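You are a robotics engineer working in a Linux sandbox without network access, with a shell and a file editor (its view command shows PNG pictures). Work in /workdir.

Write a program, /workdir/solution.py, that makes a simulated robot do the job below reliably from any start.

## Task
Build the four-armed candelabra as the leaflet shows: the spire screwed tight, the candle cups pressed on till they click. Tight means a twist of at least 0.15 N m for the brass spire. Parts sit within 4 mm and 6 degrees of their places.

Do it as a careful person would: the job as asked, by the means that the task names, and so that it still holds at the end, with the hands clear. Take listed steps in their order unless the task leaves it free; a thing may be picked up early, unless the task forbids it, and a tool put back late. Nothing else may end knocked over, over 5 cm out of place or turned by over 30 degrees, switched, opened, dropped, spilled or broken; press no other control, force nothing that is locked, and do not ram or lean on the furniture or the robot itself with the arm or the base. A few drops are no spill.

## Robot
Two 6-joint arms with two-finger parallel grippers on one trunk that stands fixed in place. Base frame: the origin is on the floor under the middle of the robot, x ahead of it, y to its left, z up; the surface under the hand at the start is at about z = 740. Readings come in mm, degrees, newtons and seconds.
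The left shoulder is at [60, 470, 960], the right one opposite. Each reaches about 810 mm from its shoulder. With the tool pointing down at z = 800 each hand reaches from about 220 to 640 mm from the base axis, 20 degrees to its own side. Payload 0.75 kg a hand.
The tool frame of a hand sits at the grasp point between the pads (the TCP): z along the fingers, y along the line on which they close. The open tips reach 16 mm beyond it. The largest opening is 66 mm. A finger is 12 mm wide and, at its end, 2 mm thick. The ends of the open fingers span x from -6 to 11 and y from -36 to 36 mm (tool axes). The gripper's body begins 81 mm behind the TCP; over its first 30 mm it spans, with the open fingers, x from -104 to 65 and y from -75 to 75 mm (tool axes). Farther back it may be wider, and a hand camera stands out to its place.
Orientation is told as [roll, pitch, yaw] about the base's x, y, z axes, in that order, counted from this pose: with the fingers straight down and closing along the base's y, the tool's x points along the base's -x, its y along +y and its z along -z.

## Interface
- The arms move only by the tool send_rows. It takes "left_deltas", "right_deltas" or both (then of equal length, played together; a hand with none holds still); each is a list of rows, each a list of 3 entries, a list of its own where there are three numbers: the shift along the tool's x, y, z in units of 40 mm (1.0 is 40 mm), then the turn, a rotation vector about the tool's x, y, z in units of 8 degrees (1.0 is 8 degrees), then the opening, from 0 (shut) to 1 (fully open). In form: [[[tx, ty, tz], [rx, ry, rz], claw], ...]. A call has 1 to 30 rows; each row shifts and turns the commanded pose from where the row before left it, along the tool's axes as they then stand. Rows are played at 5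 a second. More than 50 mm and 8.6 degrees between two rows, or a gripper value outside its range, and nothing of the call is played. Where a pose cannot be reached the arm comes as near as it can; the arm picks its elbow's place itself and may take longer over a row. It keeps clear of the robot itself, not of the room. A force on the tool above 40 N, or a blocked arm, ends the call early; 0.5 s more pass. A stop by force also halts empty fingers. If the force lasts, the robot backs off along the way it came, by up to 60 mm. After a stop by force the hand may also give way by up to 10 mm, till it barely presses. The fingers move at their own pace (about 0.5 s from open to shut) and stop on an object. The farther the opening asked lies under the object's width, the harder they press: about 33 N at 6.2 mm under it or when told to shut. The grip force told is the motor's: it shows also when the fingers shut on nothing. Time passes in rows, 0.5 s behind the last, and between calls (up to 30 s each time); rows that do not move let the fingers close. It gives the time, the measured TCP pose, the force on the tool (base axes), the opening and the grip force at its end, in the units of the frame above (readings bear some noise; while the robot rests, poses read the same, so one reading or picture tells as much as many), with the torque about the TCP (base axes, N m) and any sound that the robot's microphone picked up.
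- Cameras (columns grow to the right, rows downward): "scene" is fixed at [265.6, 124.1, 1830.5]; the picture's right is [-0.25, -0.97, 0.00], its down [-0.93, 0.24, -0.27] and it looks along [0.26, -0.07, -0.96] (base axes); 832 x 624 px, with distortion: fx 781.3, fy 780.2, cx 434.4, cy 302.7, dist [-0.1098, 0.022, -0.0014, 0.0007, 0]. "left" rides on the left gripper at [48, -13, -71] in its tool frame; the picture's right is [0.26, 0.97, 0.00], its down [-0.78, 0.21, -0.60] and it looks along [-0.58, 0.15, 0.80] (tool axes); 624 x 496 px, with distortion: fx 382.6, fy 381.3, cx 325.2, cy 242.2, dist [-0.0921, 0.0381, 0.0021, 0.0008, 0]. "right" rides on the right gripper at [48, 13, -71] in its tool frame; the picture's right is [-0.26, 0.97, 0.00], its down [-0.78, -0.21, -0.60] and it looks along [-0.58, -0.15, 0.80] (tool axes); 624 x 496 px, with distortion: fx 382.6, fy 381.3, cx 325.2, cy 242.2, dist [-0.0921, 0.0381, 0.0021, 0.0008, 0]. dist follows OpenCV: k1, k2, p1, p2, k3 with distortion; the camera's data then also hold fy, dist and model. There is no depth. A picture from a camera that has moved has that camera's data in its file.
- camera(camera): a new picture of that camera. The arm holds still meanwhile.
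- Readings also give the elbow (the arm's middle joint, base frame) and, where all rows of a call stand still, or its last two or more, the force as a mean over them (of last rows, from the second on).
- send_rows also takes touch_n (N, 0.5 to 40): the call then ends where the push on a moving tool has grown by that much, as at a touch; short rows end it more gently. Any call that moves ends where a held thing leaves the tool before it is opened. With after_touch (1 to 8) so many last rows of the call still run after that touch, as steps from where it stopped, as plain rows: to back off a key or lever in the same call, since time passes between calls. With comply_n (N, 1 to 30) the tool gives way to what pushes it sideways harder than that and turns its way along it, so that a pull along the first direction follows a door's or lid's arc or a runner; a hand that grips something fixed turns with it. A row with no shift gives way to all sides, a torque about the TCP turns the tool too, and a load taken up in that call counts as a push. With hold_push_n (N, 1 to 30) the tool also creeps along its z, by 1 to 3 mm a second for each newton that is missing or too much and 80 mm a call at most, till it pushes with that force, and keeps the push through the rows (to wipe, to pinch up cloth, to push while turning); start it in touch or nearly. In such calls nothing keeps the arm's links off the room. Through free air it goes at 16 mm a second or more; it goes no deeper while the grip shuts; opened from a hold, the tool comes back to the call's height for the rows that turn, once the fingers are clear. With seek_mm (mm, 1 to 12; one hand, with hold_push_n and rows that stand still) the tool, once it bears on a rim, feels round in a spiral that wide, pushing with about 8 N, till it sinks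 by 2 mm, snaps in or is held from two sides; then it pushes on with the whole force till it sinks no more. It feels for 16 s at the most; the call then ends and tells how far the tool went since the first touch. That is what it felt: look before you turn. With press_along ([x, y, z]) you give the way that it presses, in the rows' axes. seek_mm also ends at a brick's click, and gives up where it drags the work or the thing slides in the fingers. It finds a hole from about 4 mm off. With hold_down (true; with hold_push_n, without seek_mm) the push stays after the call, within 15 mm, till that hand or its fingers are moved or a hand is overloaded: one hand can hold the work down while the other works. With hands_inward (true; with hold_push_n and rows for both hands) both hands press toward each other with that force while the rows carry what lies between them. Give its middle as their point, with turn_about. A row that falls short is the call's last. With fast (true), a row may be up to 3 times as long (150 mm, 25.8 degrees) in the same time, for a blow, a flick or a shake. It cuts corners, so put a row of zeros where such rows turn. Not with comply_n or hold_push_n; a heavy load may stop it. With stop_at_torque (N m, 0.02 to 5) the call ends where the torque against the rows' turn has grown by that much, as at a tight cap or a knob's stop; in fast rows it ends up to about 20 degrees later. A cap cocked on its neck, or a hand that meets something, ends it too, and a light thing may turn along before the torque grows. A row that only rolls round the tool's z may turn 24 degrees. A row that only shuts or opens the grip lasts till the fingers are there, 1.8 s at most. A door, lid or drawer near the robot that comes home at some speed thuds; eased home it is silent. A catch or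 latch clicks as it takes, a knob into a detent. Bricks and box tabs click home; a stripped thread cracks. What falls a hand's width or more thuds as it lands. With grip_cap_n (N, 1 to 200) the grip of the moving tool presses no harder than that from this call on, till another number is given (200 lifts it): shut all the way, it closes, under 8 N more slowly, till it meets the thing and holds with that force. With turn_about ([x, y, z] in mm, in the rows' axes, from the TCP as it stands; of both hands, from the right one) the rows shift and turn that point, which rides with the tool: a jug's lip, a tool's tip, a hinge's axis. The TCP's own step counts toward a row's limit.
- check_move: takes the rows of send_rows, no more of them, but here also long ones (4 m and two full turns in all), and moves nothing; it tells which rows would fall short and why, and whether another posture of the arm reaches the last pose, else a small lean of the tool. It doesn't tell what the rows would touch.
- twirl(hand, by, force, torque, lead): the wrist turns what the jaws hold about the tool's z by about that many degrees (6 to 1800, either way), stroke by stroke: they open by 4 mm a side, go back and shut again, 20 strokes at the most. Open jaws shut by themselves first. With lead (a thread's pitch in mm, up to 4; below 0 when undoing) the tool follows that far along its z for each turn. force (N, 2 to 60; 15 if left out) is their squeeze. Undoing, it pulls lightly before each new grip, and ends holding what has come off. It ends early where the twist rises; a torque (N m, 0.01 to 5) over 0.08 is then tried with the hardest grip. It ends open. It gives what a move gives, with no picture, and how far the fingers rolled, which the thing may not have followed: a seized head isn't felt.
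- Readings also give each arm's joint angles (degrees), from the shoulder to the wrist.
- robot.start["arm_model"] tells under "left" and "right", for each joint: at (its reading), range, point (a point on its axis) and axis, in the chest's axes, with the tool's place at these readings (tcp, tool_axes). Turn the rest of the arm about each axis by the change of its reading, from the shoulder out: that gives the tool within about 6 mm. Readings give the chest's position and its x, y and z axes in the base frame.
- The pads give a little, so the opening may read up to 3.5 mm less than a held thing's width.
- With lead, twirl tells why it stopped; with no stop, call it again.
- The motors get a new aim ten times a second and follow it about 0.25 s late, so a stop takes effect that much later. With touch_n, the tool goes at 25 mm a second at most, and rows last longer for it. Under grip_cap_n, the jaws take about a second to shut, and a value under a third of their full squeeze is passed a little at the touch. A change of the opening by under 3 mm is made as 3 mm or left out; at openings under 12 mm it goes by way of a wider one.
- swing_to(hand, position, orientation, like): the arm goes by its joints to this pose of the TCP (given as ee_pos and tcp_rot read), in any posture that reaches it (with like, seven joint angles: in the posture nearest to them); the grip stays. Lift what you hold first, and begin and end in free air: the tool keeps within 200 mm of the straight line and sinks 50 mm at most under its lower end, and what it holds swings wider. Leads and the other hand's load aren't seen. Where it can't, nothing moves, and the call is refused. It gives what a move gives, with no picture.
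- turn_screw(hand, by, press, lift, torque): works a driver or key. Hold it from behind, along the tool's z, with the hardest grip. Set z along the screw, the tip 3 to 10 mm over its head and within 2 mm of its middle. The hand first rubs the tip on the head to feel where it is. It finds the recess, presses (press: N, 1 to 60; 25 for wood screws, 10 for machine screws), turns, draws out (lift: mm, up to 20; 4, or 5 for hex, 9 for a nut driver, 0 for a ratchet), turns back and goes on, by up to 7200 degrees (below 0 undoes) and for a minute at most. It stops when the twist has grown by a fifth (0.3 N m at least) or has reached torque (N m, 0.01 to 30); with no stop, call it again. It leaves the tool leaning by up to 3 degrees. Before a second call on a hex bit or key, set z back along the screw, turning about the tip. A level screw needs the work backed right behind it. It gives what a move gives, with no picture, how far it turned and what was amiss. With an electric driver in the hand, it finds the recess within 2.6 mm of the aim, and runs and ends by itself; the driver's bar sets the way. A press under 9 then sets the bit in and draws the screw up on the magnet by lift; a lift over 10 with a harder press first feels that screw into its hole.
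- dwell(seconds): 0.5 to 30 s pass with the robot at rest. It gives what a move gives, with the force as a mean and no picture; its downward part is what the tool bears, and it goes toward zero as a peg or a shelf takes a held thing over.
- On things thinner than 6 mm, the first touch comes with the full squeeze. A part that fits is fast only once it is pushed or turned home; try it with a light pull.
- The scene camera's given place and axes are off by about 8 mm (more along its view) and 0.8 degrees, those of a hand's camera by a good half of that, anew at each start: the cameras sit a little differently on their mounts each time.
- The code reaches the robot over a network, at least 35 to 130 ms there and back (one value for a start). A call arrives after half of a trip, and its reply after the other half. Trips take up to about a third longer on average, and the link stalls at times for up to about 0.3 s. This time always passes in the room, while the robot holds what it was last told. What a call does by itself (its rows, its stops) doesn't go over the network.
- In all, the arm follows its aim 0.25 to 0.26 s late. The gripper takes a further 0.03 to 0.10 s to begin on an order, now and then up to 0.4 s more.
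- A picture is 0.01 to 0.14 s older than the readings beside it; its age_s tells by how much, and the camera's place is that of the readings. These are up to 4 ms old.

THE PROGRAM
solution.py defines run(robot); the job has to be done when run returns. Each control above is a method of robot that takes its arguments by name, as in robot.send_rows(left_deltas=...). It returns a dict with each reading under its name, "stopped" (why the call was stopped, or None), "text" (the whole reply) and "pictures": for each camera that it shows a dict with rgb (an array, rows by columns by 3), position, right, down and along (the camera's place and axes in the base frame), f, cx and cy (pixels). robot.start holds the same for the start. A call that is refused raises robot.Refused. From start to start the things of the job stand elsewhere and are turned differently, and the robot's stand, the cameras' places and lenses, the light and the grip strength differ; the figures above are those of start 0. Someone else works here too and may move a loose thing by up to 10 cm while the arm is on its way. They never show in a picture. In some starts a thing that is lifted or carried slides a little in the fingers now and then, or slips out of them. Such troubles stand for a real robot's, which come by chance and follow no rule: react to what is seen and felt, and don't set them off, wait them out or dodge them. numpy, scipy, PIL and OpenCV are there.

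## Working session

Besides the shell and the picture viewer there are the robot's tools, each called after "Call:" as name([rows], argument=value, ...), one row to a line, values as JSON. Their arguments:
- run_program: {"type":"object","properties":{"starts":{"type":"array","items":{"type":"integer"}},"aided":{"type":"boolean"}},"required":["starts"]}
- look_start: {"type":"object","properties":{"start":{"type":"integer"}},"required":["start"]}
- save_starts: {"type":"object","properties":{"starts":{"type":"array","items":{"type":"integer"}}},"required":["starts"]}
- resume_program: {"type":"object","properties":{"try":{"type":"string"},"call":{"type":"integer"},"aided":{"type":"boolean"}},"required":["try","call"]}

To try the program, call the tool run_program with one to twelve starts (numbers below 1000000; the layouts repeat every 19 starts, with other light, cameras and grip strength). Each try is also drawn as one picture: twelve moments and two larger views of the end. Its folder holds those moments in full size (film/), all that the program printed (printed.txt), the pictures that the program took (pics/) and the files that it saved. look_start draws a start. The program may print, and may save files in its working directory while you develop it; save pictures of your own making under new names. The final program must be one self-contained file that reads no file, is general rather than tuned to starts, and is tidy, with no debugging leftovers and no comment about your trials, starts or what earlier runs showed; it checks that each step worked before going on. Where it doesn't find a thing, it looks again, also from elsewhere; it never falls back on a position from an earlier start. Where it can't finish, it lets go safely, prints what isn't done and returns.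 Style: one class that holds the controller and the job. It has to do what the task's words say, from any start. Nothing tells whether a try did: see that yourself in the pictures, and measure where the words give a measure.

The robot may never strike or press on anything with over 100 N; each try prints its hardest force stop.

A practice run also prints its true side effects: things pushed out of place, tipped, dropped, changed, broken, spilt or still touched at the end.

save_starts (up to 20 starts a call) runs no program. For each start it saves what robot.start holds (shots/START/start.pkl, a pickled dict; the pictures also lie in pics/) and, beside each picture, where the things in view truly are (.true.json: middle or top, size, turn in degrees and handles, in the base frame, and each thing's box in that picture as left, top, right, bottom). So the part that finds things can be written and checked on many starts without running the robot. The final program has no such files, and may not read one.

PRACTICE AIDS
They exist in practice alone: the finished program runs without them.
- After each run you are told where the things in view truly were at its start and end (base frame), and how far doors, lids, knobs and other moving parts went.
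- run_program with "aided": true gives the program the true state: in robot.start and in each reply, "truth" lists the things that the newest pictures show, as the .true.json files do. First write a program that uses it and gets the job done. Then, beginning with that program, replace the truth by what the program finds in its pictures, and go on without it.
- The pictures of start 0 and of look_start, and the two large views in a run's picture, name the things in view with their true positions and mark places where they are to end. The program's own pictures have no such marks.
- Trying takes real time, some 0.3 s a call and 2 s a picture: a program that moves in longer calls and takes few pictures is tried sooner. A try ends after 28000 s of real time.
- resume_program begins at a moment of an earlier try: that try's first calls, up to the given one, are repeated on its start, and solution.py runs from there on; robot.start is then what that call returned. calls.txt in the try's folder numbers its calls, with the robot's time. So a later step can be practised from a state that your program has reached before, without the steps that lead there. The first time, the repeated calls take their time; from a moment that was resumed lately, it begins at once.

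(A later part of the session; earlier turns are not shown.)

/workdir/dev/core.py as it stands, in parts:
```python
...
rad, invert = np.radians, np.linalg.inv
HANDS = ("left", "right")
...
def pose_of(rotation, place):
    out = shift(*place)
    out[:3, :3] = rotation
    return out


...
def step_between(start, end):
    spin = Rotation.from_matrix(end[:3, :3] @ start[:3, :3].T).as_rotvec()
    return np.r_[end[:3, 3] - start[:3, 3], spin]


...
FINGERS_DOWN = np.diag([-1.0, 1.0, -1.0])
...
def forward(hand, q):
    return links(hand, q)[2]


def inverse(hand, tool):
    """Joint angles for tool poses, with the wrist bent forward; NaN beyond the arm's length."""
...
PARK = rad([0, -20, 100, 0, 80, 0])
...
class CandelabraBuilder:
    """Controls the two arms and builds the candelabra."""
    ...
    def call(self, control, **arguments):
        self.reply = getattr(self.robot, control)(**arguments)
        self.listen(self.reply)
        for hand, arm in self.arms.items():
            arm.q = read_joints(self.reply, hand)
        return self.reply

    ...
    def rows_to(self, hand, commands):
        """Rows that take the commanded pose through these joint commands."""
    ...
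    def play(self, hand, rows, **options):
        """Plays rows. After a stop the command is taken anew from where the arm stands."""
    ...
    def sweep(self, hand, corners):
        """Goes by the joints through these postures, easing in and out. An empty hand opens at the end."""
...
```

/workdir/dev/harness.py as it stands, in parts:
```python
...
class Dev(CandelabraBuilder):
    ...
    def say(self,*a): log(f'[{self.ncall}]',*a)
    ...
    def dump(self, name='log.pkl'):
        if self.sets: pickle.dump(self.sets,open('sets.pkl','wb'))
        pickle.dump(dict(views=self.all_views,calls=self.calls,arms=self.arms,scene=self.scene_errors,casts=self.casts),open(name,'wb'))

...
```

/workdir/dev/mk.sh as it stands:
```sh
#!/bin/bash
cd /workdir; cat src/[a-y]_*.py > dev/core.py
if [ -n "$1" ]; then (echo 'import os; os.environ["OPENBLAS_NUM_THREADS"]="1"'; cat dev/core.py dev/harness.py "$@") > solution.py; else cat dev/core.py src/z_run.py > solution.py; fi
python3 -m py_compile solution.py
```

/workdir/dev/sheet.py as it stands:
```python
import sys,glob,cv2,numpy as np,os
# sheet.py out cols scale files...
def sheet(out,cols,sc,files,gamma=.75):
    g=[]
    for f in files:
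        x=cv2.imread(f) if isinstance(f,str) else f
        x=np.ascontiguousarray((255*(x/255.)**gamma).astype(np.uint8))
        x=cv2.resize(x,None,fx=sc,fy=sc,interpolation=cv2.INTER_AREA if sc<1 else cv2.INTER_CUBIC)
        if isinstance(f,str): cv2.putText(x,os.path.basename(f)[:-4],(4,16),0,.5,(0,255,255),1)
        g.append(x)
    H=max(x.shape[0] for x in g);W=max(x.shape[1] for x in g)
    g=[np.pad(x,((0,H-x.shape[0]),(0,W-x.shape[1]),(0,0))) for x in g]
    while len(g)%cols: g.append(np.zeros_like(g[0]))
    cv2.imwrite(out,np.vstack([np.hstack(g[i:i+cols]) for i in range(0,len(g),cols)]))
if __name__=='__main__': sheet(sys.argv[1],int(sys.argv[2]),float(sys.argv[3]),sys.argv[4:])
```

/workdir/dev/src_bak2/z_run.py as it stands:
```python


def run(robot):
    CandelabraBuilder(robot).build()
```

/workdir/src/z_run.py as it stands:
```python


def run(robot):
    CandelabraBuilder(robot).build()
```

Call:
run_program(starts=[3,4,9,12], aided=true)

```text
start 3: the program ran to its end; ended at 369 s after 197 calls; force stops 0; side effects: none; picture: runs/030_start3/film.png
truly, at the start (base frame, mm): candelabra foot middle [481.0, -72.0, 845.0], turned 119.0 degrees; baluster stem middle [484.0, 359.0, 773.0], turned 86.0 degrees; four-way hub middle [623.0, 227.0, 772.0], turned 99.0 degrees; copper knop middle [549.0, 145.0, 769.0], turned -1.0 degrees; scroll arm middle [466.0, 308.0, 794.0], turned -178.0 degrees; drip pan middle [450.0, -208.0, 765.0], turned -88.0 degrees; scroll arm middle [588.0, 330.0, 760.0], turned 19.0 degrees; drip pan middle [453.0, -298.0, 765.0], turned -88.0 degrees; scroll arm middle [389.0, 224.0, 757.0], turned 98.0 degrees; drip pan middle [535.0, -205.0, 765.0], turned -88.0 degrees; scroll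 arm middle [390.0, 71.0, 755.0], turned -5.0 degrees; drip pan middle [538.0, -295.0, 765.0], turned -88.0 degrees; brass spire middle [536.0, 60.0, 762.0], turned 100.0 degrees; candle cup middle [676.0, -138.0, 752.0], turned 5.0 degrees; candle cup middle [640.0, -55.0, 765.0], turned 175.0 degrees; candle cup middle [626.0, -313.0, 765.0], turned 11.0 degrees
truly, at the end (base frame, mm): candelabra foot middle [481.0, -72.0, 845.0], turned 119.0 degrees; baluster stem middle [484.0, 359.0, 773.0], turned 86.0 degrees; four-way hub middle [623.0, 227.0, 772.0], turned 99.0 degrees; copper knop middle [549.0, 145.0, 769.0], turned -1.0 degrees; scroll arm middle [466.0, 308.0, 794.0], turned -178.0 degrees; drip pan middle [450.0, -208.0, 765.0], turned -88.0 degrees; scroll arm middle [588.0, 330.0, 760.0], turned 19.0 degrees; drip pan middle [453.0, -298.0, 765.0], turned -88.0 degrees; scroll arm middle [389.0, 224.0, 757.0], turned 98.0 degrees; drip pan middle [535.0, -205.0, 765.0], turned -88.0 degrees; scroll arm middle [390.0, 71.0, 755.0], turned -5.0 degrees; drip pan middle [538.0, -295.0, 765.0], turned -88.0 degrees; brass spire middle [536.0, 60.0, 762.0], turned 100.0 degrees; candle cup middle [676.0, -138.0, 752.0], turned 5.0 degrees; candle cup middle [640.0, -55.0, 765.0], turned 175.0 degrees; candle cup middle [626.0, -313.0, 765.0], turned 11.0 degrees

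start 4: the program ran to its end; ended at 389 s after 211 calls; force stops 0; side effects: none; picture: runs/030_start4/film.png
truly, at the start (base frame, mm): candelabra foot middle [389.0, 35.0, 842.0], turned 48.0 degrees; baluster stem middle [611.0, 316.0, 785.0], turned -90.0 degrees; four-way hub middle [606.0, 231.0, 772.0], turned -45.0 degrees; copper knop middle [599.0, 139.0, 769.0], turned 81.0 degrees; scroll arm middle [477.0, 429.0, 748.0], turned -24.0 degrees; drip pan middle [451.0, -194.0, 765.0], turned -90.0 degrees; scroll arm middle [483.0, 271.0, 794.0], turned -180.0 degrees; drip pan middle [451.0, -284.0, 765.0], turned -90.0 degrees; scroll arm middle [483.0, 221.0, 794.0], turned -180.0 degrees; drip pan middle [536.0, -194.0, 765.0], turned -90.0 degrees; scroll arm middle [403.0, -129.0, 755.0], turned 34.0 degrees; drip pan middle [536.0, -284.0, 765.0], turned -90.0 degrees; brass spire middle [570.0, 59.0, 762.0], turned -9.0 degrees; candle cup middle [621.0, 23.0, 765.0], turned 9.0 degrees; candle cup middle [561.0, -18.0, 765.0], turned 51.0 degrees; candle cup middle [660.0, -256.0, 759.0], turned 47.0 degrees
truly, at the end (base frame, mm): candelabra foot middle [389.0, 35.0, 842.0], turned 48.0 degrees; baluster stem middle [611.0, 316.0, 785.0], turned -90.0 degrees; four-way hub middle [606.0, 231.0, 772.0], turned -45.0 degrees; copper knop middle [599.0, 139.0, 769.0], turned 81.0 degrees; scroll arm middle [477.0, 429.0, 748.0], turned -24.0 degrees; drip pan middle [451.0, -194.0, 765.0], turned -90.0 degrees; scroll arm middle [483.0, 271.0, 794.0], turned -180.0 degrees; drip pan middle [451.0, -284.0, 765.0], turned -90.0 degrees; scroll arm middle [483.0, 221.0, 794.0], turned -180.0 degrees; drip pan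 middle [536.0, -194.0, 765.0], turned -90.0 degrees; scroll arm middle [403.0, -129.0, 755.0], turned 34.0 degrees; drip pan middle [536.0, -284.0, 765.0], turned -90.0 degrees; brass spire middle [570.0, 59.0, 762.0], turned -9.0 degrees; candle cup middle [621.0, 23.0, 765.0], turned 9.0 degrees; candle cup middle [561.0, -18.0, 765.0], turned 51.0 degrees; candle cup middle [660.0, -256.0, 759.0], turned 47.0 degrees

start 9: the program ran to its end; ended at 345 s after 177 calls; force stops 0; side effects: none; picture: runs/030_start9/film.png
truly, at the start (base frame, mm): candelabra foot middle [455.0, -37.0, 845.0], turned -7.0 degrees; baluster stem middle [593.0, 330.0, 785.0], turned -124.0 degrees; four-way hub middle [606.0, 231.0, 772.0], turned -45.0 degrees; copper knop middle [618.0, 107.0, 769.0], turned -44.0 degrees; scroll arm middle [452.0, 343.0, 757.0], turned -70.0 degrees; drip pan middle [451.0, -194.0, 765.0], turned -90.0 degrees; scroll arm middle [388.0, 248.0, 778.0], turned -8.0 degrees; drip pan middle [451.0, -284.0, 765.0], turned -90.0 degrees; scroll arm middle [446.0, 106.0, 760.0], turned 162.0 degrees; drip pan middle [536.0, -194.0, 765.0], turned -90.0 degrees; scroll arm middle [483.0, 171.0, 794.0], turned 180.0 degrees; drip pan middle [536.0, -284.0, 765.0], turned -90.0 degrees; brass spire middle [591.0, 61.0, 762.0], turned -135.0 degrees; candle cup middle [627.0, -184.0, 765.0], turned -3.0 degrees; candle cup middle [598.0, -74.0, 765.0], turned 59.0 degrees; candle cup middle [646.0, -390.0, 753.0], turned -165.0 degrees
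truly, at the end (base frame, mm): candelabra foot middle [455.0, -37.0, 845.0], turned -7.0 degrees; baluster stem middle [593.0, 330.0, 785.0], turned -124.0 degrees; four-way hub middle [606.0, 231.0, 772.0], turned -45.0 degrees; copper knop middle [618.0, 107.0, 769.0], turned -44.0 degrees; scroll arm middle [452.0, 343.0, 757.0], turned -70.0 degrees; drip pan middle [451.0, -194.0, 765.0], turned -90.0 degrees; scroll arm middle [388.0, 248.0, 778.0], turned -8.0 degrees; drip pan middle [451.0, -284.0, 765.0], turned -90.0 degrees; scroll arm middle [446.0, 106.0, 760.0], turned 162.0 degrees; drip pan middle [536.0, -194.0, 765.0], turned -90.0 degrees; scroll arm middle [483.0, 171.0, 794.0], turned 180.0 degrees; drip pan middle [536.0, -284.0, 765.0], turned -90.0 degrees; brass spire middle [591.0, 61.0, 762.0], turned -135.0 degrees; candle cup middle [627.0, -184.0, 765.0], turned -3.0 degrees; candle cup middle [598.0, -74.0, 765.0], turned 59.0 degrees; candle cup middle [646.0, -390.0, 753.0], turned -165.0 degrees

start 12: the program ran to its end; ended at 366 s after 191 calls; force stops 0; side effects: none; picture: runs/030_start12/film.png
truly, at the start (base frame, mm): candelabra foot middle [436.0, 34.0, 845.0], turned 74.0 degrees; baluster stem middle [423.0, 419.0, 759.0], turned -6.0 degrees; four-way hub middle [606.0, 231.0, 772.0], turned -45.0 degrees; copper knop middle [635.0, 29.0, 769.0], turned -121.0 degrees; scroll arm middle [414.0, 307.0, 757.0], turned -25.0 degrees; drip pan middle [451.0, -194.0, 765.0], turned -90.0 degrees; scroll arm middle [578.0, 342.0, 755.0], turned 76.0 degrees; drip pan middle [451.0, -284.0, 765.0], turned -90.0 degrees; scroll arm middle [483.0, 221.0, 794.0], turned -180.0 degrees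; drip pan middle [536.0, -194.0, 765.0], turned -90.0 degrees; scroll arm middle [483.0, 171.0, 794.0], turned -180.0 degrees; drip pan middle [536.0, -284.0, 765.0], turned -90.0 degrees; brass spire middle [580.0, 93.0, 762.0], turned -132.0 degrees; candle cup middle [562.0, 34.0, 765.0], turned -104.0 degrees; candle cup middle [541.0, -126.0, 765.0], turned 82.0 degrees; candle cup middle [611.0, -312.0, 765.0], turned -73.0 degrees
truly, at the end (base frame, mm): candelabra foot middle [436.0, 34.0, 845.0], turned 74.0 degrees; baluster stem middle [423.0, 419.0, 759.0], turned -6.0 degrees; four-way hub middle [606.0, 231.0, 772.0], turned -45.0 degrees; copper knop middle [635.0, 29.0, 769.0], turned -121.0 degrees; scroll arm middle [414.0, 307.0, 757.0], turned -25.0 degrees; drip pan middle [451.0, -194.0, 765.0], turned -90.0 degrees; scroll arm middle [578.0, 342.0, 755.0], turned 76.0 degrees; drip pan middle [451.0, -284.0, 765.0], turned -90.0 degrees; scroll arm middle [483.0, 221.0, 794.0], turned -180.0 degrees; drip pan middle [536.0, -194.0, 765.0], turned -90.0 degrees; scroll arm middle [483.0, 171.0, 794.0], turned -180.0 degrees; drip pan middle [536.0, -284.0, 765.0], turned -90.0 degrees; brass spire middle [580.0, 93.0, 762.0], turned -132.0 degrees; candle cup middle [562.0, 34.0, 765.0], turned -104.0 degrees; candle cup middle [541.0, -126.0, 765.0], turned 82.0 degrees; candle cup middle [611.0, -312.0, 765.0], turned -73.0 degrees
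```

```bash
cd /workdir; cut -c1-200 runs/030_start3/log.txt; for s in 4 9 12; do grep -E "entry|after stop|resynced|synced" runs/030_start$s/log.txt | cut -c1-200; done
```

```text
[4] synced left mid [ 0.44  0.59  0.5  -0.36  0.26  0.52] half [0.44 0.36 0.37 0.01 0.34 0.45]
[6] synced right mid [ 0.18  0.71  0.38 -0.41  0.41  0.08] half [0.21 0.37 0.47 0.16 0.06 0.16]
[7] swing 0.7000000000000011 time_s: 13.9
left_ee_pos: [376.1, 472.5, 1129.3]
left_tcp_rot: [0.4, -20.7, 0.1]
left_wrist_force: [0.7, -0.1, 1.8]
left_ft_torque: [0.08, -0.11, 0.04]
left_finger_gap: 66.0
left_grip_force: 0.1
left_joint angles: [-0.2, -20.6, 0.0, 100.2, -0.4, 79.7, -0.1]
left_elbow: [10.2, 470.0, 1262.1]
right_ee_pos: [375.6, -473.7, 1130.1]
right_tcp_rot: [-0.7, -20.6, 0.1]
right_wrist_force: [1.0, -1.0, 2.7]
right_ft_torque: [-0.13, -0.04, 0.04]
right_finger_gap: 66.0
right_grip_force: 0.0
right_joint angles: [-0.2, -20.5, 0.0, 99.9, -0.6, 80.1, -0.2]
right_elbow: [10.9, -470.0, 1262.0]
chest position: [0.0, -0.1, 960.0]
chest axes: [[1.0, 0.0, 0.0], [0.0, 1.0, 0.0], [0.0, 0.0, 1.0]]
[9] after swing left mid [-0.26  0.56  0.41  0.23  0.39 -0.29] half [0.35 0.31 0.41 0.16 0.24 0.37]
[11] after swing right mid [ 0.25  0.68  0.43 -0.35  0.42  0.23] half [0.26 0.4  0.32 0.26 0.19 0.34]
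[12]    STOP send_rows stopped in row 2 (left hand): the force on the tool changed by as much as was asked; the commanded pose now lies on the row's line, as far along as the tool got
[12] stop stopped in row 2 (left hand): the force on the tool changed by as much as was asked; the commanded pose now lies on the row's line, as far along as the tool got
[15] after stop left mid [-0.32  0.25  1.19 -0.17  0.05 -0.18] half [ 0.35  0.2   0.5   0.05 -0.    0.24]
[18] after stop right mid [-0.11  0.36  0.06 -0.56  0.26 -0.28] half [ 0.44  0.42  0.48 -0.04  0.12  0.57]
[19] t 0.7000000000000028
[20] t 0.7999999999999972
[22] resynced left mid [ 0.07  0.54  0.6  -0.06  0.16  0.07] half [ 0.32  0.31  0.39  0.15 -0.01  0.29]
[24] resynced right mid [ 0.13  0.54  0.48 -0.09  0.08  0.1 ] half [0.24 0.33 0.58 0.09 0.05 0.16]
[25]    STOP send_rows stopped in row 3 (left hand): the force on the tool changed by as much as was asked; the commanded pose now lies on the row's line, as far along as the tool got
[25] stop stopped in row 3 (left hand): the force on the tool changed by as much as was asked; the commanded pose now lies on the row's line, as far along as the tool got
[28] after stop left mid [ 0.77  0.06  1.32 -0.75 -0.51  0.79] half [0.37 0.4  0.38 0.09 0.25 0.15]
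[31] after stop right mid [-0.2   0.21  0.27  0.07 -0.04 -0.22] half [0.16 0.5  0.22 0.2  0.32 0.11]
[32] t 0.7999999999999972
[33] t 0.7000000000000028
[35] resynced left mid [ 0.25  0.6   0.61 -0.17  0.3   0.29] half [0.41 0.33 0.32 0.06 0.17 0.41]
[37] resynced right mid [ 0.08  0.43  0.66 -0.09  0.09  0.24] half [0.26 0.39 0.39 0.04 0.23 0.34]
[41] entry left 0 3 [-0.1  0.1  5.4] [ 0.8 -0.2 -3.4] [  0.4   0.2 -12.8]
[49] entry left 1 6 [-0.8  0.6  1.2] [0.3 0.2 1.2] [-0.   0.5 -4.6] [ -0.5  -0.  -13.4]
[54] entry left 0 3 [0.1 0.3 5.6] [-0.1 -0.4 -3.5] [  0.9  -1.1 -13.5]
[64] entry left 1 8 [0.2 0.7 3.3] [-0.4  0.5  3.3] [-0.1 -0.3  2.8] [ 0.6 -0.4 -4.1] [  0.3  -0.3 -12.9]
[69] entry left 0 3 [-0.9  0.1  5.4] [-1.  -0.3 -4.8] [ -0.8  -0.2 -14.9]
[81] entry left 1 10 [0.6 0.4 2. ] [0.3 0.8 1.6] [-0.9  0.2  3.6] [-0.6  0.3  2.5] [ 0.2  0.3 -4.3] [  0.6   0.1 -12.4]
[86] entry left 0 3 [0.2 0.  5.4] [ 0.2 -0.  -4.3] [ -0.   -0.5 -12.9]
[98] entry left 1 10 [ 1.  -0.5  2.1] [-1.1  0.1  2.9] [0.7 0.6 2.1] [-0.7 -0.4  2.6] [-0.2 -0.4 -3.1] [  0.3   0.2 -12.6]
[103] entry left 0 3 [0.8 0.4 4.5] [-0.3  1.   0.3] [  0.1  -0.4 -12.8]
[109] entry left 1 4 [ 0.1 -0.   4.9] [ 0.5  0.2 -6.2] [  0.5   0.5 -16.4]
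[115] entry right 0 3 [-0.4 -0.3  4.4] [-0.5  1.  -4.5] [ -1.4   0.8 -14.3]
[123] entry right 1 6 [-0.6 -0.5  1.3] [ 0.1 -0.5  1.3] [-0.   0.1 -3.6] [  0.1   0.2 -12.7]
[130] entry right 0 5 [-0.4  0.2  4.7] [-0.7 -0.2 -4.3] [ -0.4  -0.5 -13.2]
[140] entry right 1 8 [-2.2 -1.2  3.6] [-0.5 -1.2  2.4] [-0.1 -0.1  2.6] [-0.3 -0.1 -4. ] [ -0.2  -0.1 -13. ]
[145] entry right 0 3 [0.6 0.5 4.5] [ 0.4  0.1 -4.9] [ -0.4  -0.7 -13.8]
[157] entry right 1 10 [ 0.  -0.8  0. ] [ 0.5 -0.5  2.1] [ 0.3 -0.8  2.6] [-0.4  0.3  2.2] [ 1.8 -0.5 -6.2] [  0.2   0.  -13.9]
[164] entry right 0 5 [-0.   0.7  6.4] [-1.1  0.8 -2.3] [ -0.5   0.  -12.3]
[176] entry right 1 10 [-0.4 -0.7  4.2] [-0.9  0.8 -3.1] [-1.1  0.5  3.1] [-0.4  0.3  2. ] [-0.  -0.2 -4.8] [  0.4  -0.2 -12.7]
[183] entry right 0 5 [-0.8  0.8  4.6] [ 0.2  0.2 -4.6] [  0.2   0.1 -12.5]
[195] entry right 1 10 [ 0.2 -1.2  2.8] [0.2 0.9 4. ] [0.3 0.6 2. ] [0.3 0.4 2.3] [ 0.8  0.4 -3.5] [  0.1   0.1 -12.8]
[4] synced left mid [-0.13  0.58  0.49 -0.14  0.27 -0.12] half [0.11 0.27 0.37 0.11 0.14 0.19]
[6] synced right mid [ 0.16  0.64  0.45 -0.24  0.54  0.32] half [0.23 0.23 0.7  0.14 0.   0.25]
[15] after stop left mid [-0.3   0.33  0.45 -0.27  0.21 -0.29] half [0.22 0.29 0.44 0.14 0.06 0.24]
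[18] after stop right mid [ 0.09  0.71 -0.35 -0.69  0.24  0.16] half [ 0.35  0.7   0.13 -0.05  0.2   0.49]
[22] resynced left mid [-0.09  0.63  0.56  0.1   0.18 -0.07] half [0.02 0.34 0.41 0.25 0.16 0.13]
[24] resynced right mid [ 0.18  0.55  0.53 -0.15  0.25  0.13] half [ 0.35  0.5   0.45  0.1  -0.    0.26]
[28] after stop left mid [ 0.35  0.41  0.57 -0.12 -0.05  0.43] half [0.39 0.35 0.37 0.09 0.2  0.45]
[31] after stop right mid [-0.25  0.14  0.23 -0.25  0.12  0.  ] half [ 0.14  0.31  0.57  0.13 -0.    0.23]
[35] resynced left mid [-0.24  0.53  0.17  0.02  0.42 -0.4 ] half [-0.01  0.27  0.29  0.35  0.23  0.04]
[37] resynced right mid [-0.24  0.4   0.84  0.07 -0.15 -0.24] half [ 0.2   0.16  0.66  0.1  -0.01  0.18]
[44] entry left 0 5 [0.5 0.6 5.7] [ 0.4 -0.4 -3.9] [ -0.1  -0.2 -13. ]
[56] entry left 1 10 [-1.5  2.1 -1.4] [-0.3  0.6  1.1] [-0.   0.8  2.3] [ 0.7 -0.6  4.9] [ 0.4  0.1 -4.8] [ -0.2  -0.3 -14.7]
[63] entry left 0 5 [ 0.3 -0.3  5.2] [-0.9  0.1 -2.3] [ -0.2   0.8 -11.3]
[75] entry left 1 10 [ 0.6 -0.   2.5] [-2.   0.3  3.2] [0.4 0.5 1.2] [-0.4 -0.7  2.4] [-0.6 -0.9 -4.3] [ -1.2  -1.  -12.4]
[81] entry left 0 4 [-0.4 -0.2  4.7] [ 0.3 -0.6 -3.4] [ -0.6  -0.7 -13.6]
[93] entry left 1 10 [-0.5  1.   2.7] [ 0.7 -0.7  2. ] [-1.1 -0.3  4.6] [ 0.7 -0.7  3.3] [ 0.3  0.5 -4.1] [ -0.5   0.5 -12. ]
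[100] entry left 0 5 [0.8 0.  6. ] [-0.3 -0.1 -4.1] [ -0.8   0.5 -13.2]
[108] entry left 1 6 [-1.5 -0.7  3.8] [0.  0.1 1.9] [ 0.5  0.6 -5.8] [ -0.5   0.6 -12.6]
[115] entry left 0 5 [ 0.2 -0.9  6.5] [-1.8  0.5 -4.1] [ -1.4   1.3 -13.2]
[127] entry left 1 10 [-1.8  0.2  4.2] [-0.9  0.5  2.6] [0.8 1.2 4.4] [-0.4  0.2  2.4] [-0.1  0.2 -4.6] [  0.1   0.4 -12.8]
[133] entry right 0 3 [-0.1 -0.1  4.3] [-0.9  0.  -3.5] [ -0.1  -0.7 -12.2]
[145] entry right 1 10 [-0.9  0.   1.9] [-0.7 -0.7  2.5] [-0.7 -0.5  2. ] [0.8 0.3 1.6] [ 1.2  0.3 -4.3] [  0.5   0.1 -13.8]
[150] entry right 0 3 [ 0.2 -0.2  4.3] [-1.3 -0.5 -4.4] [ -0.7  -0.2 -14.4]
[156] entry right 1 4 [-0.4  0.1 -0.3] [-0.5 -0.  -4.3] [ -0.5  -0.5 -13.5]
[163] entry right 0 5 [-0.4  1.3  8.6] [ 0.5 -0.6 -1.7] [  0.5  -0.  -10.2]
[175] entry right 1 10 [-0.1 -2.1  5.9] [0.2 0.8 1. ] [-0.5  0.3  1.8] [-1.1 -1.5 -1.8] [-0.9 -0.6 -6.5] [ -0.2  -0.2 -14.6]
[182] entry right 0 5 [0.7 1.4 8.6] [-0.2  0.4 -5.2] [ -1.2  -0.1 -14.5]
[192] entry right 1 8 [-0.9 -0.3 -0.1] [0.8 0.1 1.1] [-0.1 -0.   1.5] [ 0.1 -0.3 -4.3] [ -0.4  -0.2 -13.2]
[199] entry right 0 5 [-0.8 -2.5  1.6] [ 0.5  0.3 -3.3] [  0.6   0.6 -12.9]
[209] entry right 1 8 [-0.4  0.4  1.9] [0.7 1.  2.8] [-0.3 -0.   3.2] [ 0.2  0.1 -3.8] [  0.9   0.1 -12.5]
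[4] synced left mid [ 0.14  0.67  0.49 -0.16  0.23  0.11] half [ 0.29  0.35  0.39 -0.04  0.15  0.39]
[6] synced right mid [ 0.46  0.5   0.59 -0.46  0.18  0.41] half [0.39 0.46 0.32 0.01 0.16 0.36]
[15] after stop left mid [-0.42  0.56  0.9  -0.04  0.11 -0.32] half [ 0.19  0.25  0.37  0.08 -0.03  0.28]
[18] after stop right mid [-0.31  0.47  0.09 -0.16  0.1  -0.48] half [0.17 0.35 0.49 0.05 0.03 0.15]
[22] resynced left mid [ 0.18  0.65  0.32 -0.13  0.43  0.12] half [-0.11  0.31  0.39  0.36  0.11 -0.13]
[24] resynced right mid [-0.24  0.63  0.33  0.14  0.27 -0.23] half [0.18 0.49 0.26 0.14 0.35 0.1 ]
[28] after stop left mid [-0.15  0.42  0.72  0.26  0.5  -0.22] half [0.22 0.42 0.35 0.12 0.16 0.19]
[31] after stop right mid [-0.16  0.45 -0.07  0.02  0.24 -0.27] half [0.2  0.45 0.35 0.21 0.2  0.15]
[35] resynced left mid [ 0.08  0.41  0.78 -0.04 -0.02  0.09] half [0.02 0.43 0.38 0.02 0.11 0.08]
[37] resynced right mid [-0.03  0.56  0.68  0.05  0.11 -0.07] half [ 0.19  0.24  0.57  0.05 -0.02  0.26]
[41] entry left 0 3 [ 0.2 -0.2  5.3] [ 0.6  0.6 -3.6] [ -0.7   0.3 -13.9]
[47] entry left 1 4 [ 0.3 -0.2  2.6] [ 0.3 -0.  -3.2] [  1.3  -0.2 -13.4]
[52] entry left 0 3 [0.1 0.9 4.6] [-0.3  0.  -3.5] [ -0.2  -0.2 -13.1]
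[64] entry left 1 10 [ 0.1 -0.5  2.7] [-0.1  0.6  2. ] [-0.7  0.   3.1] [-0.8 -0.1  2.3] [ 0.2 -0.2 -4.4] [  0.3  -0.4 -12.2]
[70] entry left 0 4 [ 0.6 -0.2  5.1] [-0.1 -0.7 -3.7] [ -0.3  -0.2 -12.7]
[76] entry left 1 4 [0.  0.1 2.1] [-0.3 -0.8 -3.8] [ -0.6  -0.4 -13. ]
[81] entry left 0 3 [ 0.2 -0.2  5.6] [-0.2 -0.1 -3.8] [ -0.8  -0.3 -12.2]
[87] entry left 1 4 [ 0.4 -0.2  1.6] [ 0.   0.1 -3.7] [  0.2  -0.  -13.1]
[93] entry left 0 4 [ 0.9 -0.3  5.6] [ 0.4 -0.  -3.4] [ -0.3   0.5 -12.7]
[99] entry left 1 4 [ 0.2 -0.1  4.8] [-0.1  0.1 -4.6] [  0.1   0.  -13.3]
[107] entry right 0 5 [-0.2 -0.6  3.5] [-0.3  0.4 -3. ] [ -0.5  -0.3 -13.4]
[115] entry right 1 6 [ 0.5 -0.6  2.6] [0.  0.  2.6] [-0.4 -0.5 -4.2] [ -0.7  -0.1 -12.6]
[122] entry right 0 5 [-0.  -0.2  4.4] [-0.7  0.5 -3.6] [-0.1 -1.4 -9.9]
[132] entry right 1 8 [-0.7 -0.5  4.3] [-0.6  0.5  2. ] [ 0.4 -0.3  2.9] [-0.6  0.3 -3.9] [ -0.3  -0.3 -13.3]
[139] entry right 0 5 [-0.9  0.3  7.5] [-0.7 -0.2 -2.5] [ -0.6  -0.  -11.5]
[145] entry right 1 4 [ 0.2 -0.   3.4] [ 0.1 -0.2 -2.5] [  0.2   0.3 -12.4]
[150] entry right 0 3 [-0.1 -0.1  4.6] [-0.6 -0.5 -2.9] [  1.   -0.4 -13. ]
[158] entry right 1 6 [-0.7  0.2  3.5] [0.3 0.1 1. ] [ 0.2 -0.  -3.7] [  1.4  -1.3 -13.7]
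[165] entry right 0 5 [-0.4  0.7  5.2] [-0.1  0.6 -3.9] [ -0.2   0.1 -12.2]
[175] entry right 1 8 [0.8 0.1 2.1] [-0.6  0.8  1.4] [-0.3 -0.1  2.8] [-0.3  0.2 -3.7] [ -0.6   0.2 -12.3]
[4] synced left mid [ 0.1   0.6   0.55 -0.24  0.35  0.07] half [ 0.29  0.37  0.54 -0.03  0.08  0.41]
[6] synced right mid [ 0.36  0.69  0.53 -0.36  0.28  0.38] half [0.21 0.36 0.47 0.32 0.16 0.32]
[15] after stop left mid [-0.09  0.12  0.69 -0.1   0.   -0.13] half [0.26 0.35 0.48 0.1  0.17 0.38]
[18] after stop right mid [-0.09  0.08  0.53 -0.62 -0.09  0.02] half [ 0.44  0.57  0.24 -0.05  0.24  0.34]
[22] resynced left mid [ 0.01  0.31  0.73 -0.15  0.18 -0.05] half [0.25 0.26 0.53 0.14 0.14 0.3 ]
[24] resynced right mid [ 0.16  0.6   0.55 -0.14  0.08  0.33] half [0.28 0.33 0.47 0.07 0.08 0.25]
[28] after stop left mid [-0.11  0.67  0.46 -0.03  0.33 -0.17] half [0.25 0.34 0.49 0.05 0.21 0.26]
[31] after stop right mid [-0.2   0.39  0.16 -0.15  0.14 -0.01] half [ 0.02  0.37  0.45  0.13  0.   -0.  ]
[35] resynced left mid [ 0.09  0.51  0.53 -0.21  0.21  0.11] half [0.24 0.38 0.3  0.01 0.08 0.34]
[37] resynced right mid [ 0.05  0.45  0.68  0.03  0.02 -0.08] half [ 0.62  0.47  0.42 -0.09  0.16  0.62]
[41] entry left 0 3 [0.7 0.7 4.6] [ 0.1  0.5 -4. ] [ -0.5  -0.  -12.8]
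[51] entry left 1 8 [ 0.8 -0.2  2.6] [-0.7 -0.   2.3] [0.1 0.2 2.1] [-0.6  0.6 -5. ] [  0.    0.6 -13.6]
[56] entry left 0 3 [0.1 0.8 4.4] [-0.5 -0.4 -3.2] [  0.4   0.5 -13.7]
[64] entry left 1 6 [0.1 0.6 1.6] [ 0.1 -0.3  0.8] [ 0.  -0.  -3.1] [  0.5  -0.1 -12.2]
[70] entry left 0 4 [0.7 0.1 5.6] [ 0.   0.4 -3.9] [ -0.1   0.4 -12.5]
[76] entry left 1 4 [ 0.  -0.3  2.8] [-0.3  0.8 -4.5] [ -0.4  -0.  -14.2]
[83] entry left 0 5 [ 1.2 -2.5  5.4] [ 0.3  1.  -2. ] [ -0.    1.3 -11.3]
[95] entry left 1 10 [ 0.6 -0.6  5.8] [0.5 0.4 3.3] [-0.5 -0.3  2.9] [-0.6 -0.7  2.5] [ 0.9 -0.8 -1.8] [  0.2  -0.8 -10.6]
[101] entry left 0 4 [-0.2  0.1  5.4] [-0.8 -0.3 -4.2] [  0.2  -0.3 -13.5]
[107] entry left 1 4 [-0.3 -0.   2.9] [ 0.2  0.5 -4.2] [ -0.1   0.2 -13.3]
[115] entry right 0 5 [-0.2 -0.6  4.3] [ 0.3 -0.4 -4.4] [  0.2  -0.2 -13.2]
[121] entry right 1 4 [-0.   0.   4.1] [-0.3 -0.6 -3.8] [ -0.2  -0.7 -12.5]
[126] entry right 0 3 [ 0.3 -0.7  4.9] [ 0.2 -0.2 -3.6] [  0.2  -0.7 -12.5]
[138] entry right 1 10 [-0.  -1.2  0.9] [-0.8 -0.3  0.3] [0.6 0.3 2.2] [0.1 0.2 2.7] [-0.2 -0.2 -3.7] [ -0.2  -0.1 -13.9]
[145] entry right 0 5 [ 0.1 -0.4 -1. ] [-0.7 -0.4  0.3] [  0.1  -0.7 -10.1]
[151] entry right 1 4 [ 0.2 -0.5  3.4] [ 1.9 -0.4 -3. ] [  0.8   0.3 -12.6]
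[158] entry right 0 5 [0.8 0.6 6.8] [-1.2 -0.1 -5. ] [  0.   -0.7 -13.8]
[170] entry right 1 10 [-0.6 -0.9  0.8] [0.8 0.  1.8] [-1.5 -0.3  0.5] [ 1.  -0.4  2.6] [ 0.7 -0.5 -3.4] [  0.6  -0.7 -13.1]
[177] entry right 0 5 [ 0.6 -0.6  6.9] [ 0.2  0.1 -5.1] [ -0.5  -0.1 -13.8]
[189] entry right 1 10 [-0.  -0.8  1.9] [ 1.3 -0.8  0.8] [-0.3 -0.5  1.5] [0.8 0.1 2.1] [-0.6  0.6 -4.5] [  0.7  -1.2 -13.2]
```

```bash
cd /workdir; cat > dev/x31.py <<'EOF'
def run(robot):
    b=Dev(robot)
    for h in HANDS: b.sweep(h,[PARK])
    h='left'; a=b.arms[h]; c=PARK.copy()
    def resync(q):
        T=forward(h,q)
        b.call('swing_to',hand=h,position=T[:3,3].tolist(),orientation=Rotation.from_matrix(T[:3,:3]@FINGERS_DOWN).as_euler('xyz',degrees=True).tolist(),like=np.insert(np.degrees(q),2,0).tolist()); a.command=q
    resync(c)
    d=rad([1,1,1,1,1,1.])
    ends=dict(plain=[3,0,0,0],nozero=[3,0],ease=[3,2,1.2,.6,.25,.08,0,0,0],even=[3,2.5,2,1.5,1,.5,0,0,0],long=[3,0]+[0]*10,tiny=[3,0,.002,0,.002,0])
    for name,e in ends.items():
        out=[]
        for k in range(10):
            b.play(h,b.rows_to(h,[c+3*d]+[c+x*d for x in e])); out.append(np.r_[np.degrees(a.q-c),step_between(forward(h,c),forward(h,a.q))[:3]])
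        out=np.array(out); b.say(name,'mean',np.array2string(out.mean(0),precision=2),'sd',np.array2string(out.std(0),precision=2),'r16',np.corrcoef(out[:,0],out[:,5])[0,1].round(2))
    for k in range(8):
        b.play(h,b.rows_to(h,[c]*2)); b.say('zero',np.array2string(np.degrees(a.q-c),precision=2))
    for k in range(4):
        b.call('dwell',seconds=1); b.say('dwell',np.array2string(np.degrees(a.q-c),precision=2))
    for k in range(8):
        b.play(h,b.rows_to(h,[c+.002*d*(k%2)]*2)); b.say('micro',np.array2string(np.degrees(a.q-c),precision=2))
    out=[]
    for k in range(10):
        resync(c+3*d); resync(c); out.append(np.r_[np.degrees(a.q-c),step_between(forward(h,c),forward(h,a.q))[:3]])
    out=np.array(out); b.say('swing','mean',np.array2string(out.mean(0),precision=2),'sd',np.array2string(out.std(0),precision=2),'r16',np.corrcoef(out[:,0],out[:,5])[0,1].round(2))
    for name,opt in dict(touch=dict(touch_n=39),fast=dict(fast=True)).items():
        out=[]
        for k in range(8):
            b.play(h,b.rows_to(h,[c+3*d]+[c+x*d for x in ends['plain']]),**opt); out.append(np.r_[np.degrees(a.q-c),step_between(forward(h,c),forward(h,a.q))[:3]])
        out=np.array(out); b.say(name,'mean',np.array2string(out.mean(0),precision=2),'sd',np.array2string(out.std(0),precision=2),'r16',np.corrcoef(out[:,0],out[:,5])[0,1].round(2))
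    b.dump()
EOF
bash dev/mk.sh dev/x31.py
```

```text
(no output)
```

Call:
run_program(starts=[3,4], aided=true)

```text
start 3: the program ran to its end; ended at 249 s after 119 calls; force stops 0; side effects: none; picture: runs/031_start3/film.png
truly, at the start (base frame, mm): candelabra foot middle [481.0, -72.0, 845.0], turned 119.0 degrees; baluster stem middle [484.0, 359.0, 773.0], turned 86.0 degrees; four-way hub middle [623.0, 227.0, 772.0], turned 99.0 degrees; copper knop middle [549.0, 145.0, 769.0], turned -1.0 degrees; scroll arm middle [466.0, 308.0, 794.0], turned -178.0 degrees; drip pan middle [450.0, -208.0, 765.0], turned -88.0 degrees; scroll arm middle [588.0, 330.0, 760.0], turned 19.0 degrees; drip pan middle [453.0, -298.0, 765.0], turned -88.0 degrees; scroll arm middle [389.0, 224.0, 757.0], turned 98.0 degrees; drip pan middle [535.0, -205.0, 765.0], turned -88.0 degrees; scroll arm middle [390.0, 71.0, 755.0], turned -5.0 degrees; drip pan middle [538.0, -295.0, 765.0], turned -88.0 degrees; brass spire middle [536.0, 60.0, 762.0], turned 100.0 degrees; candle cup middle [676.0, -138.0, 752.0], turned 5.0 degrees; candle cup middle [640.0, -55.0, 765.0], turned 175.0 degrees; candle cup middle [626.0, -313.0, 765.0], turned 11.0 degrees
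truly, at the end (base frame, mm): candelabra foot middle [481.0, -72.0, 845.0], turned 119.0 degrees; baluster stem middle [484.0, 359.0, 773.0], turned 86.0 degrees; four-way hub middle [623.0, 227.0, 772.0], turned 99.0 degrees; copper knop middle [549.0, 145.0, 769.0], turned -1.0 degrees; scroll arm middle [466.0, 308.0, 794.0], turned -178.0 degrees; drip pan middle [450.0, -208.0, 765.0], turned -88.0 degrees; scroll arm middle [588.0, 330.0, 760.0], turned 19.0 degrees; drip pan middle [453.0, -298.0, 765.0], turned -88.0 degrees; scroll arm middle [389.0, 224.0, 757.0], turned 98.0 degrees; drip pan middle [535.0, -205.0, 765.0], turned -88.0 degrees; scroll arm middle [390.0, 71.0, 755.0], turned -5.0 degrees; drip pan middle [538.0, -295.0, 765.0], turned -88.0 degrees; brass spire middle [536.0, 60.0, 762.0], turned 100.0 degrees; candle cup middle [676.0, -138.0, 752.0], turned 5.0 degrees; candle cup middle [640.0, -55.0, 765.0], turned 175.0 degrees; candle cup middle [626.0, -313.0, 765.0], turned 11.0 degrees

start 4: the program ran to its end; ended at 250 s after 119 calls; force stops 0; side effects: none; picture: runs/031_start4/film.png
truly, at the start (base frame, mm): candelabra foot middle [389.0, 35.0, 842.0], turned 48.0 degrees; baluster stem middle [611.0, 316.0, 785.0], turned -90.0 degrees; four-way hub middle [606.0, 231.0, 772.0], turned -45.0 degrees; copper knop middle [599.0, 139.0, 769.0], turned 81.0 degrees; scroll arm middle [477.0, 429.0, 748.0], turned -24.0 degrees; drip pan middle [451.0, -194.0, 765.0], turned -90.0 degrees; scroll arm middle [483.0, 271.0, 794.0], turned -180.0 degrees; drip pan middle [451.0, -284.0, 765.0], turned -90.0 degrees; scroll arm middle [483.0, 221.0, 794.0], turned -180.0 degrees; drip pan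 middle [536.0, -194.0, 765.0], turned -90.0 degrees; scroll arm middle [403.0, -129.0, 755.0], turned 34.0 degrees; drip pan middle [536.0, -284.0, 765.0], turned -90.0 degrees; brass spire middle [570.0, 59.0, 762.0], turned -9.0 degrees; candle cup middle [621.0, 23.0, 765.0], turned 9.0 degrees; candle cup middle [561.0, -18.0, 765.0], turned 51.0 degrees; candle cup middle [660.0, -256.0, 759.0], turned 47.0 degrees
truly, at the end (base frame, mm): candelabra foot middle [389.0, 35.0, 842.0], turned 48.0 degrees; baluster stem middle [611.0, 316.0, 785.0], turned -90.0 degrees; four-way hub middle [606.0, 231.0, 772.0], turned -45.0 degrees; copper knop middle [599.0, 139.0, 769.0], turned 81.0 degrees; scroll arm middle [477.0, 429.0, 748.0], turned -24.0 degrees; drip pan middle [451.0, -194.0, 765.0], turned -90.0 degrees; scroll arm middle [483.0, 271.0, 794.0], turned -180.0 degrees; drip pan middle [451.0, -284.0, 765.0], turned -90.0 degrees; scroll arm middle [483.0, 221.0, 794.0], turned -180.0 degrees; drip pan middle [536.0, -194.0, 765.0], turned -90.0 degrees; scroll arm middle [403.0, -129.0, 755.0], turned 34.0 degrees; drip pan middle [536.0, -284.0, 765.0], turned -90.0 degrees; brass spire middle [570.0, 59.0, 762.0], turned -9.0 degrees; candle cup middle [621.0, 23.0, 765.0], turned 9.0 degrees; candle cup middle [561.0, -18.0, 765.0], turned 51.0 degrees; candle cup middle [660.0, -256.0, 759.0], turned 47.0 degrees
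```

```bash
cd /workdir; cut -c1-200 runs/031_start*/log.txt
```

```text
[13] plain mean [  0.35   0.81   1.08   0.1    0.32   0.14  -1.47  -2.29 -11.65] sd [0.13 0.09 0.13 0.11 0.11 0.13 0.33 0.51 0.52] r16 0.8
[23] nozero mean [  0.5    0.72   1.14   0.1    0.48   0.34  -2.38  -3.12 -11.69] sd [0.15 0.13 0.14 0.13 0.13 0.12 0.4  0.48 0.29] r16 0.88
[33] ease mean [  0.58   0.67   1.01   0.03   0.43   0.36  -2.01  -3.3  -10.56] sd [0.12 0.07 0.06 0.12 0.08 0.13 0.22 0.4  0.3 ] r16 0.73
[43] even mean [ 0.88  0.88  0.7  -0.23  0.56  0.68 -1.12 -4.09 -9.96] sd [0.16 0.14 0.18 0.15 0.15 0.19 0.59 0.66 0.37] r16 0.81
[53] long mean [ 1.06  0.91  0.51 -0.24  0.67  0.84 -0.92 -4.99 -9.  ] sd [0.15 0.12 0.15 0.11 0.12 0.14 0.49 0.58 0.3 ] r16 0.84
[63] tiny mean [ 1.07  0.83  0.6  -0.17  0.73  0.81 -1.57 -5.29 -9.15] sd [0.14 0.15 0.13 0.13 0.17 0.14 0.36 0.4  0.62] r16 0.83
[64] zero [ 0.91  0.68  0.48 -0.08  0.87  0.79]
[65] zero [ 0.89  0.71  0.43 -0.09  0.89  0.78]
[66] zero [ 0.9   0.74  0.39 -0.11  0.87  0.74]
[67] zero [ 0.88  0.71  0.38 -0.11  0.85  0.73]
[68] zero [ 0.88  0.73  0.33 -0.11  0.87  0.73]
[69] zero [ 0.87  0.71  0.31 -0.12  0.89  0.73]
[70] zero [ 0.87  0.69  0.3  -0.12  0.86  0.73]
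[71] zero [ 0.87  0.69  0.29 -0.12  0.86  0.73]
[72] dwell [ 0.87  0.69  0.23 -0.12  0.87  0.73]
[73] dwell [ 0.84  0.69  0.19 -0.1   0.86  0.71]
[74] dwell [ 0.83  0.67  0.18 -0.1   0.85  0.75]
[75] dwell [ 0.82  0.64  0.19 -0.1   0.82  0.75]
[76] micro [ 0.8   0.63  0.17 -0.11  0.83  0.74]
[77] micro [ 0.8   0.63  0.16 -0.11  0.84  0.74]
[78] micro [ 0.79  0.64  0.12 -0.11  0.87  0.73]
[79] micro [ 0.79  0.64  0.11 -0.11  0.87  0.73]
[80] micro [ 0.79  0.64  0.11 -0.11  0.87  0.73]
[81] micro [ 0.78  0.63  0.1  -0.12  0.88  0.73]
[82] micro [ 0.78  0.63  0.1  -0.12  0.88  0.73]
[83] micro [ 0.78  0.59  0.11 -0.12  0.86  0.73]
[103] swing mean [  0.31   1.     1.05   0.18   0.4    0.28  -1.14  -2.36 -12.55] sd [0.1  0.11 0.12 0.12 0.15 0.16 0.27 0.23 0.3 ] r16 0.74
[111] touch mean [  0.33   0.85   0.9    0.07   0.41   0.16  -1.19  -2.03 -10.86] sd [0.12 0.08 0.09 0.12 0.07 0.19 0.36 0.48 0.63] r16 0.65
[119] fast mean [  0.43   0.75   1.03   0.03   0.42   0.29  -1.85  -2.46 -11.12] sd [0.13 0.11 0.14 0.1  0.13 0.13 0.45 0.68 0.47] r16 0.81
[13] plain mean [  0.19   0.84   1.06   0.24   0.27   0.25  -1.16  -1.89 -11.64] sd [0.2  0.21 0.24 0.08 0.21 0.23 0.96 0.97 0.53] r16 0.97
[23] nozero mean [  0.32   0.79   1.17   0.2    0.4    0.41  -2.02  -2.44 -12.18] sd [0.16 0.17 0.15 0.08 0.16 0.2  1.08 0.7  0.47] r16 0.83
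[33] ease mean [  0.48   0.65   1.01   0.04   0.38   0.47  -1.94  -2.81 -10.36] sd [0.08 0.13 0.14 0.19 0.11 0.16 0.54 0.57 0.5 ] r16 0.83
[43] even mean [ 0.79  0.8   0.78 -0.13  0.51  0.7  -1.37 -3.92 -9.89] sd [0.08 0.16 0.24 0.11 0.19 0.14 0.68 0.4  0.46] r16 0.8
[53] long mean [ 0.97  0.86  0.55 -0.29  0.72  1.09 -1.34 -4.36 -9.03] sd [0.14 0.15 0.25 0.13 0.19 0.18 1.01 0.78 0.85] r16 0.88
[63] tiny mean [ 0.97  0.76  0.58 -0.24  0.69  1.11 -1.58 -4.53 -8.63] sd [0.14 0.1  0.15 0.15 0.18 0.14 0.41 0.7  0.8 ] r16 0.85
[64] zero [ 0.88  0.71  0.66 -0.46  0.55  1.05]
[65] zero [ 0.88  0.69  0.62 -0.46  0.56  1.05]
[66] zero [ 0.91  0.7   0.63 -0.45  0.55  1.06]
[67] zero [ 0.92  0.68  0.6  -0.46  0.57  1.12]
[68] zero [ 0.92  0.67  0.57 -0.47  0.57  1.12]
[69] zero [ 0.9   0.65  0.53 -0.48  0.59  1.11]
[70] zero [ 0.9   0.62  0.52 -0.48  0.58  1.11]
[71] zero [ 0.9   0.59  0.52 -0.48  0.56  1.07]
[72] dwell [ 0.92  0.64  0.41 -0.47  0.57  1.07]
[73] dwell [ 0.92  0.63  0.38 -0.47  0.58  1.07]
[74] dwell [ 0.92  0.6   0.37 -0.48  0.56  1.07]
[75] dwell [ 0.93  0.57  0.38 -0.51  0.58  1.08]
[76] micro [ 0.93  0.57  0.37 -0.51  0.59  1.08]
[77] micro [ 0.96  0.56  0.36 -0.54  0.59  1.09]
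[78] micro [ 0.96  0.56  0.35 -0.54  0.58  1.09]
[79] micro [ 0.96  0.56  0.34 -0.54  0.59  1.09]
[80] micro [ 0.96  0.53  0.35 -0.54  0.57  1.09]
[81] micro [ 0.96  0.53  0.33 -0.54  0.58  1.09]
[82] micro [ 0.93  0.54  0.29 -0.55  0.57  1.08]
[83] micro [ 0.93  0.53  0.3  -0.55  0.58  1.08]
[103] swing mean [  0.14   0.97   1.06   0.4    0.39   0.19  -1.21  -2.15 -12.44] sd [0.07 0.12 0.15 0.11 0.16 0.09 0.26 0.33 0.23] r16 0.73
[111] touch mean [  0.12   0.81   0.91   0.23   0.33   0.14  -1.04  -1.46 -10.59] sd [0.16 0.13 0.18 0.13 0.15 0.23 0.5  0.75 0.91] r16 0.78
[119] fast mean [  0.28   0.7    0.94   0.1    0.47   0.27  -1.87  -1.88 -10.32] sd [0.21 0.15 0.2  0.18 0.18 0.22 0.78 0.88 0.77] r16 0.91
```

```bash
cd /workdir/dev; head -c 900 ../runs/031_start3/calls.txt; cat > t31.py <<'EOF'
from u import *
b=CandelabraBuilder.__new__(CandelabraBuilder); h='left'; c=PARK.copy(); d=rad([1,1,1,1,1,1.])
ends=dict(plain=[3,0,0,0],nozero=[3,0],ease=[3,2,1.2,.6,.25,.08,0,0,0],even=[3,2.5,2,1.5,1,.5,0,0,0],long=[3,0]+[0]*10,tiny=[3,0,.002,0,.002,0])
np.set_printoptions(precision=2)
for mode in ('r2','r3','euler','mid'):
    a=SimpleNamespace(command=c.copy(),opening=66); b.arms={h:a}; T=forward(h,c)
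    for name,e in ends.items():
        out=[]
        for k in range(10):
            for t,r,_ in b.rows_to(h,[c+3*d]+[c+x*d for x in e]):
                if mode[0]=='r': t,r=np.round(t,int(mode[1])),np.round(r,int(mode[1]))
                t,r=np.array(t)*40,np.array(r)*rad(8)
                R=Rotation.from_euler('xyz',r) if mode=='euler' else Rotation.from_rotvec(r)
                if mode=='mid': t=Rotation.from_rotvec(r/2).apply(t)
                T=T@pose_of(R.as_matrix(),t)
            out.append(np.degrees(inverse(h,T)-c))
        print(mode,name,np.mean(out,0))
EOF
python3 t31.py
```

```text
1 3.4 s send_rows
2 6.2 s send_rows
3 6.9 s swing_to
4 8.9 s send_rows
5 10.9 s send_rows
6 12.8 s send_rows
7 14.8 s send_rows
8 16.7 s send_rows
9 18.7 s send_rows
10 20.6 s send_rows
11 22.6 s send_rows
12 24.6 s send_rows
13 26.5 s send_rows
14 28.1 s send_rows
15 29.6 s send_rows
16 31.2 s send_rows
17 32.8 s send_rows
18 34.3 s send_rows
19 35.9 s send_rows
20 37.5 s send_rows
21 39.0 s send_rows
22 40.6 s send_rows
23 42.1 s send_rows
24 44.9 s send_rows
25 47.6 s send_rows
26 50.4 s send_rows
27 53.2 s send_rows
28 55.9 s send_rows
29 58.7 s send_rows
30 61.5 s send_rows
31 64.2 s send_rows
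32 67.0 s send_rows
33 69.7 s send_rows
34 72.5 s send_rows
35 75.2 s send_rows
36 78.0 s send_rows
37 80.8 s send_rows
38 83.5 s send_rows
39 86.3 s send_rows
40 89.1 s send_rows
41 91.8 s send_rows
42 94.6 s send_rows
43 97.3 s send_rows
44 100.9 s send_rows
45 104.5 s send_rows
46 108.0 s sr2 plain [-0.41  0.17 -0.12  0.14 -0.05 -0.41]
r2 nozero [-1.16  0.49 -0.34  0.4  -0.15 -1.16]
r2 ease [-2.19  0.52 -0.45  0.34 -0.08 -2.12]
r2 even [-3.14  1.73 -1.41  0.29  0.1  -2.56]
r2 long [-3.81  2.97 -2.33  0.5   0.14 -2.87]
r2 tiny [-4.5   3.31 -2.59  0.73  0.07 -3.56]
r3 plain [ 0.05 -0.03  0.01 -0.02  0.01  0.05]
r3 nozero [ 0.14 -0.07  0.04 -0.05  0.04  0.14]
r3 ease [ 0.16 -0.13  0.05 -0.06  0.08  0.18]
r3 even [ 0.14 -0.27  0.18 -0.05  0.09  0.13]
r3 long [ 0.17 -0.38  0.29 -0.06  0.09  0.14]
r3 tiny [ 0.26 -0.43  0.31 -0.09  0.12  0.23]
euler plain [-0.23 -0.12  0.15  0.27 -0.1   1.3 ]
euler nozero [-0.65 -0.34  0.42  0.77 -0.3   3.66]
euler ease [-1.   -0.56  0.7   1.17 -0.49  5.68]
euler even [-1.29 -0.76  0.95  1.49 -0.66  7.33]
euler long [-1.63 -0.99  1.25  1.88 -0.86  9.35]
euler tiny [-2.   -1.26  1.58  2.34 -1.12 11.75]
mid plain [ 1.52 -2.76  0.38 -0.52  2.39  1.49]
mid nozero [ 4.88 -7.45  0.46 -1.67  7.06  4.66]
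mid ease [  8.61 -11.01  -0.19  -2.94  11.41   8.02]
mid even [ 12.53 -13.52  -1.26  -4.27  15.21  11.4 ]
mid long [ 18.98 -16.06  -3.08  -6.49  20.09  16.74]
mid tiny [ 29.78 -18.17  -5.96 -10.2   26.38  25.34]
```

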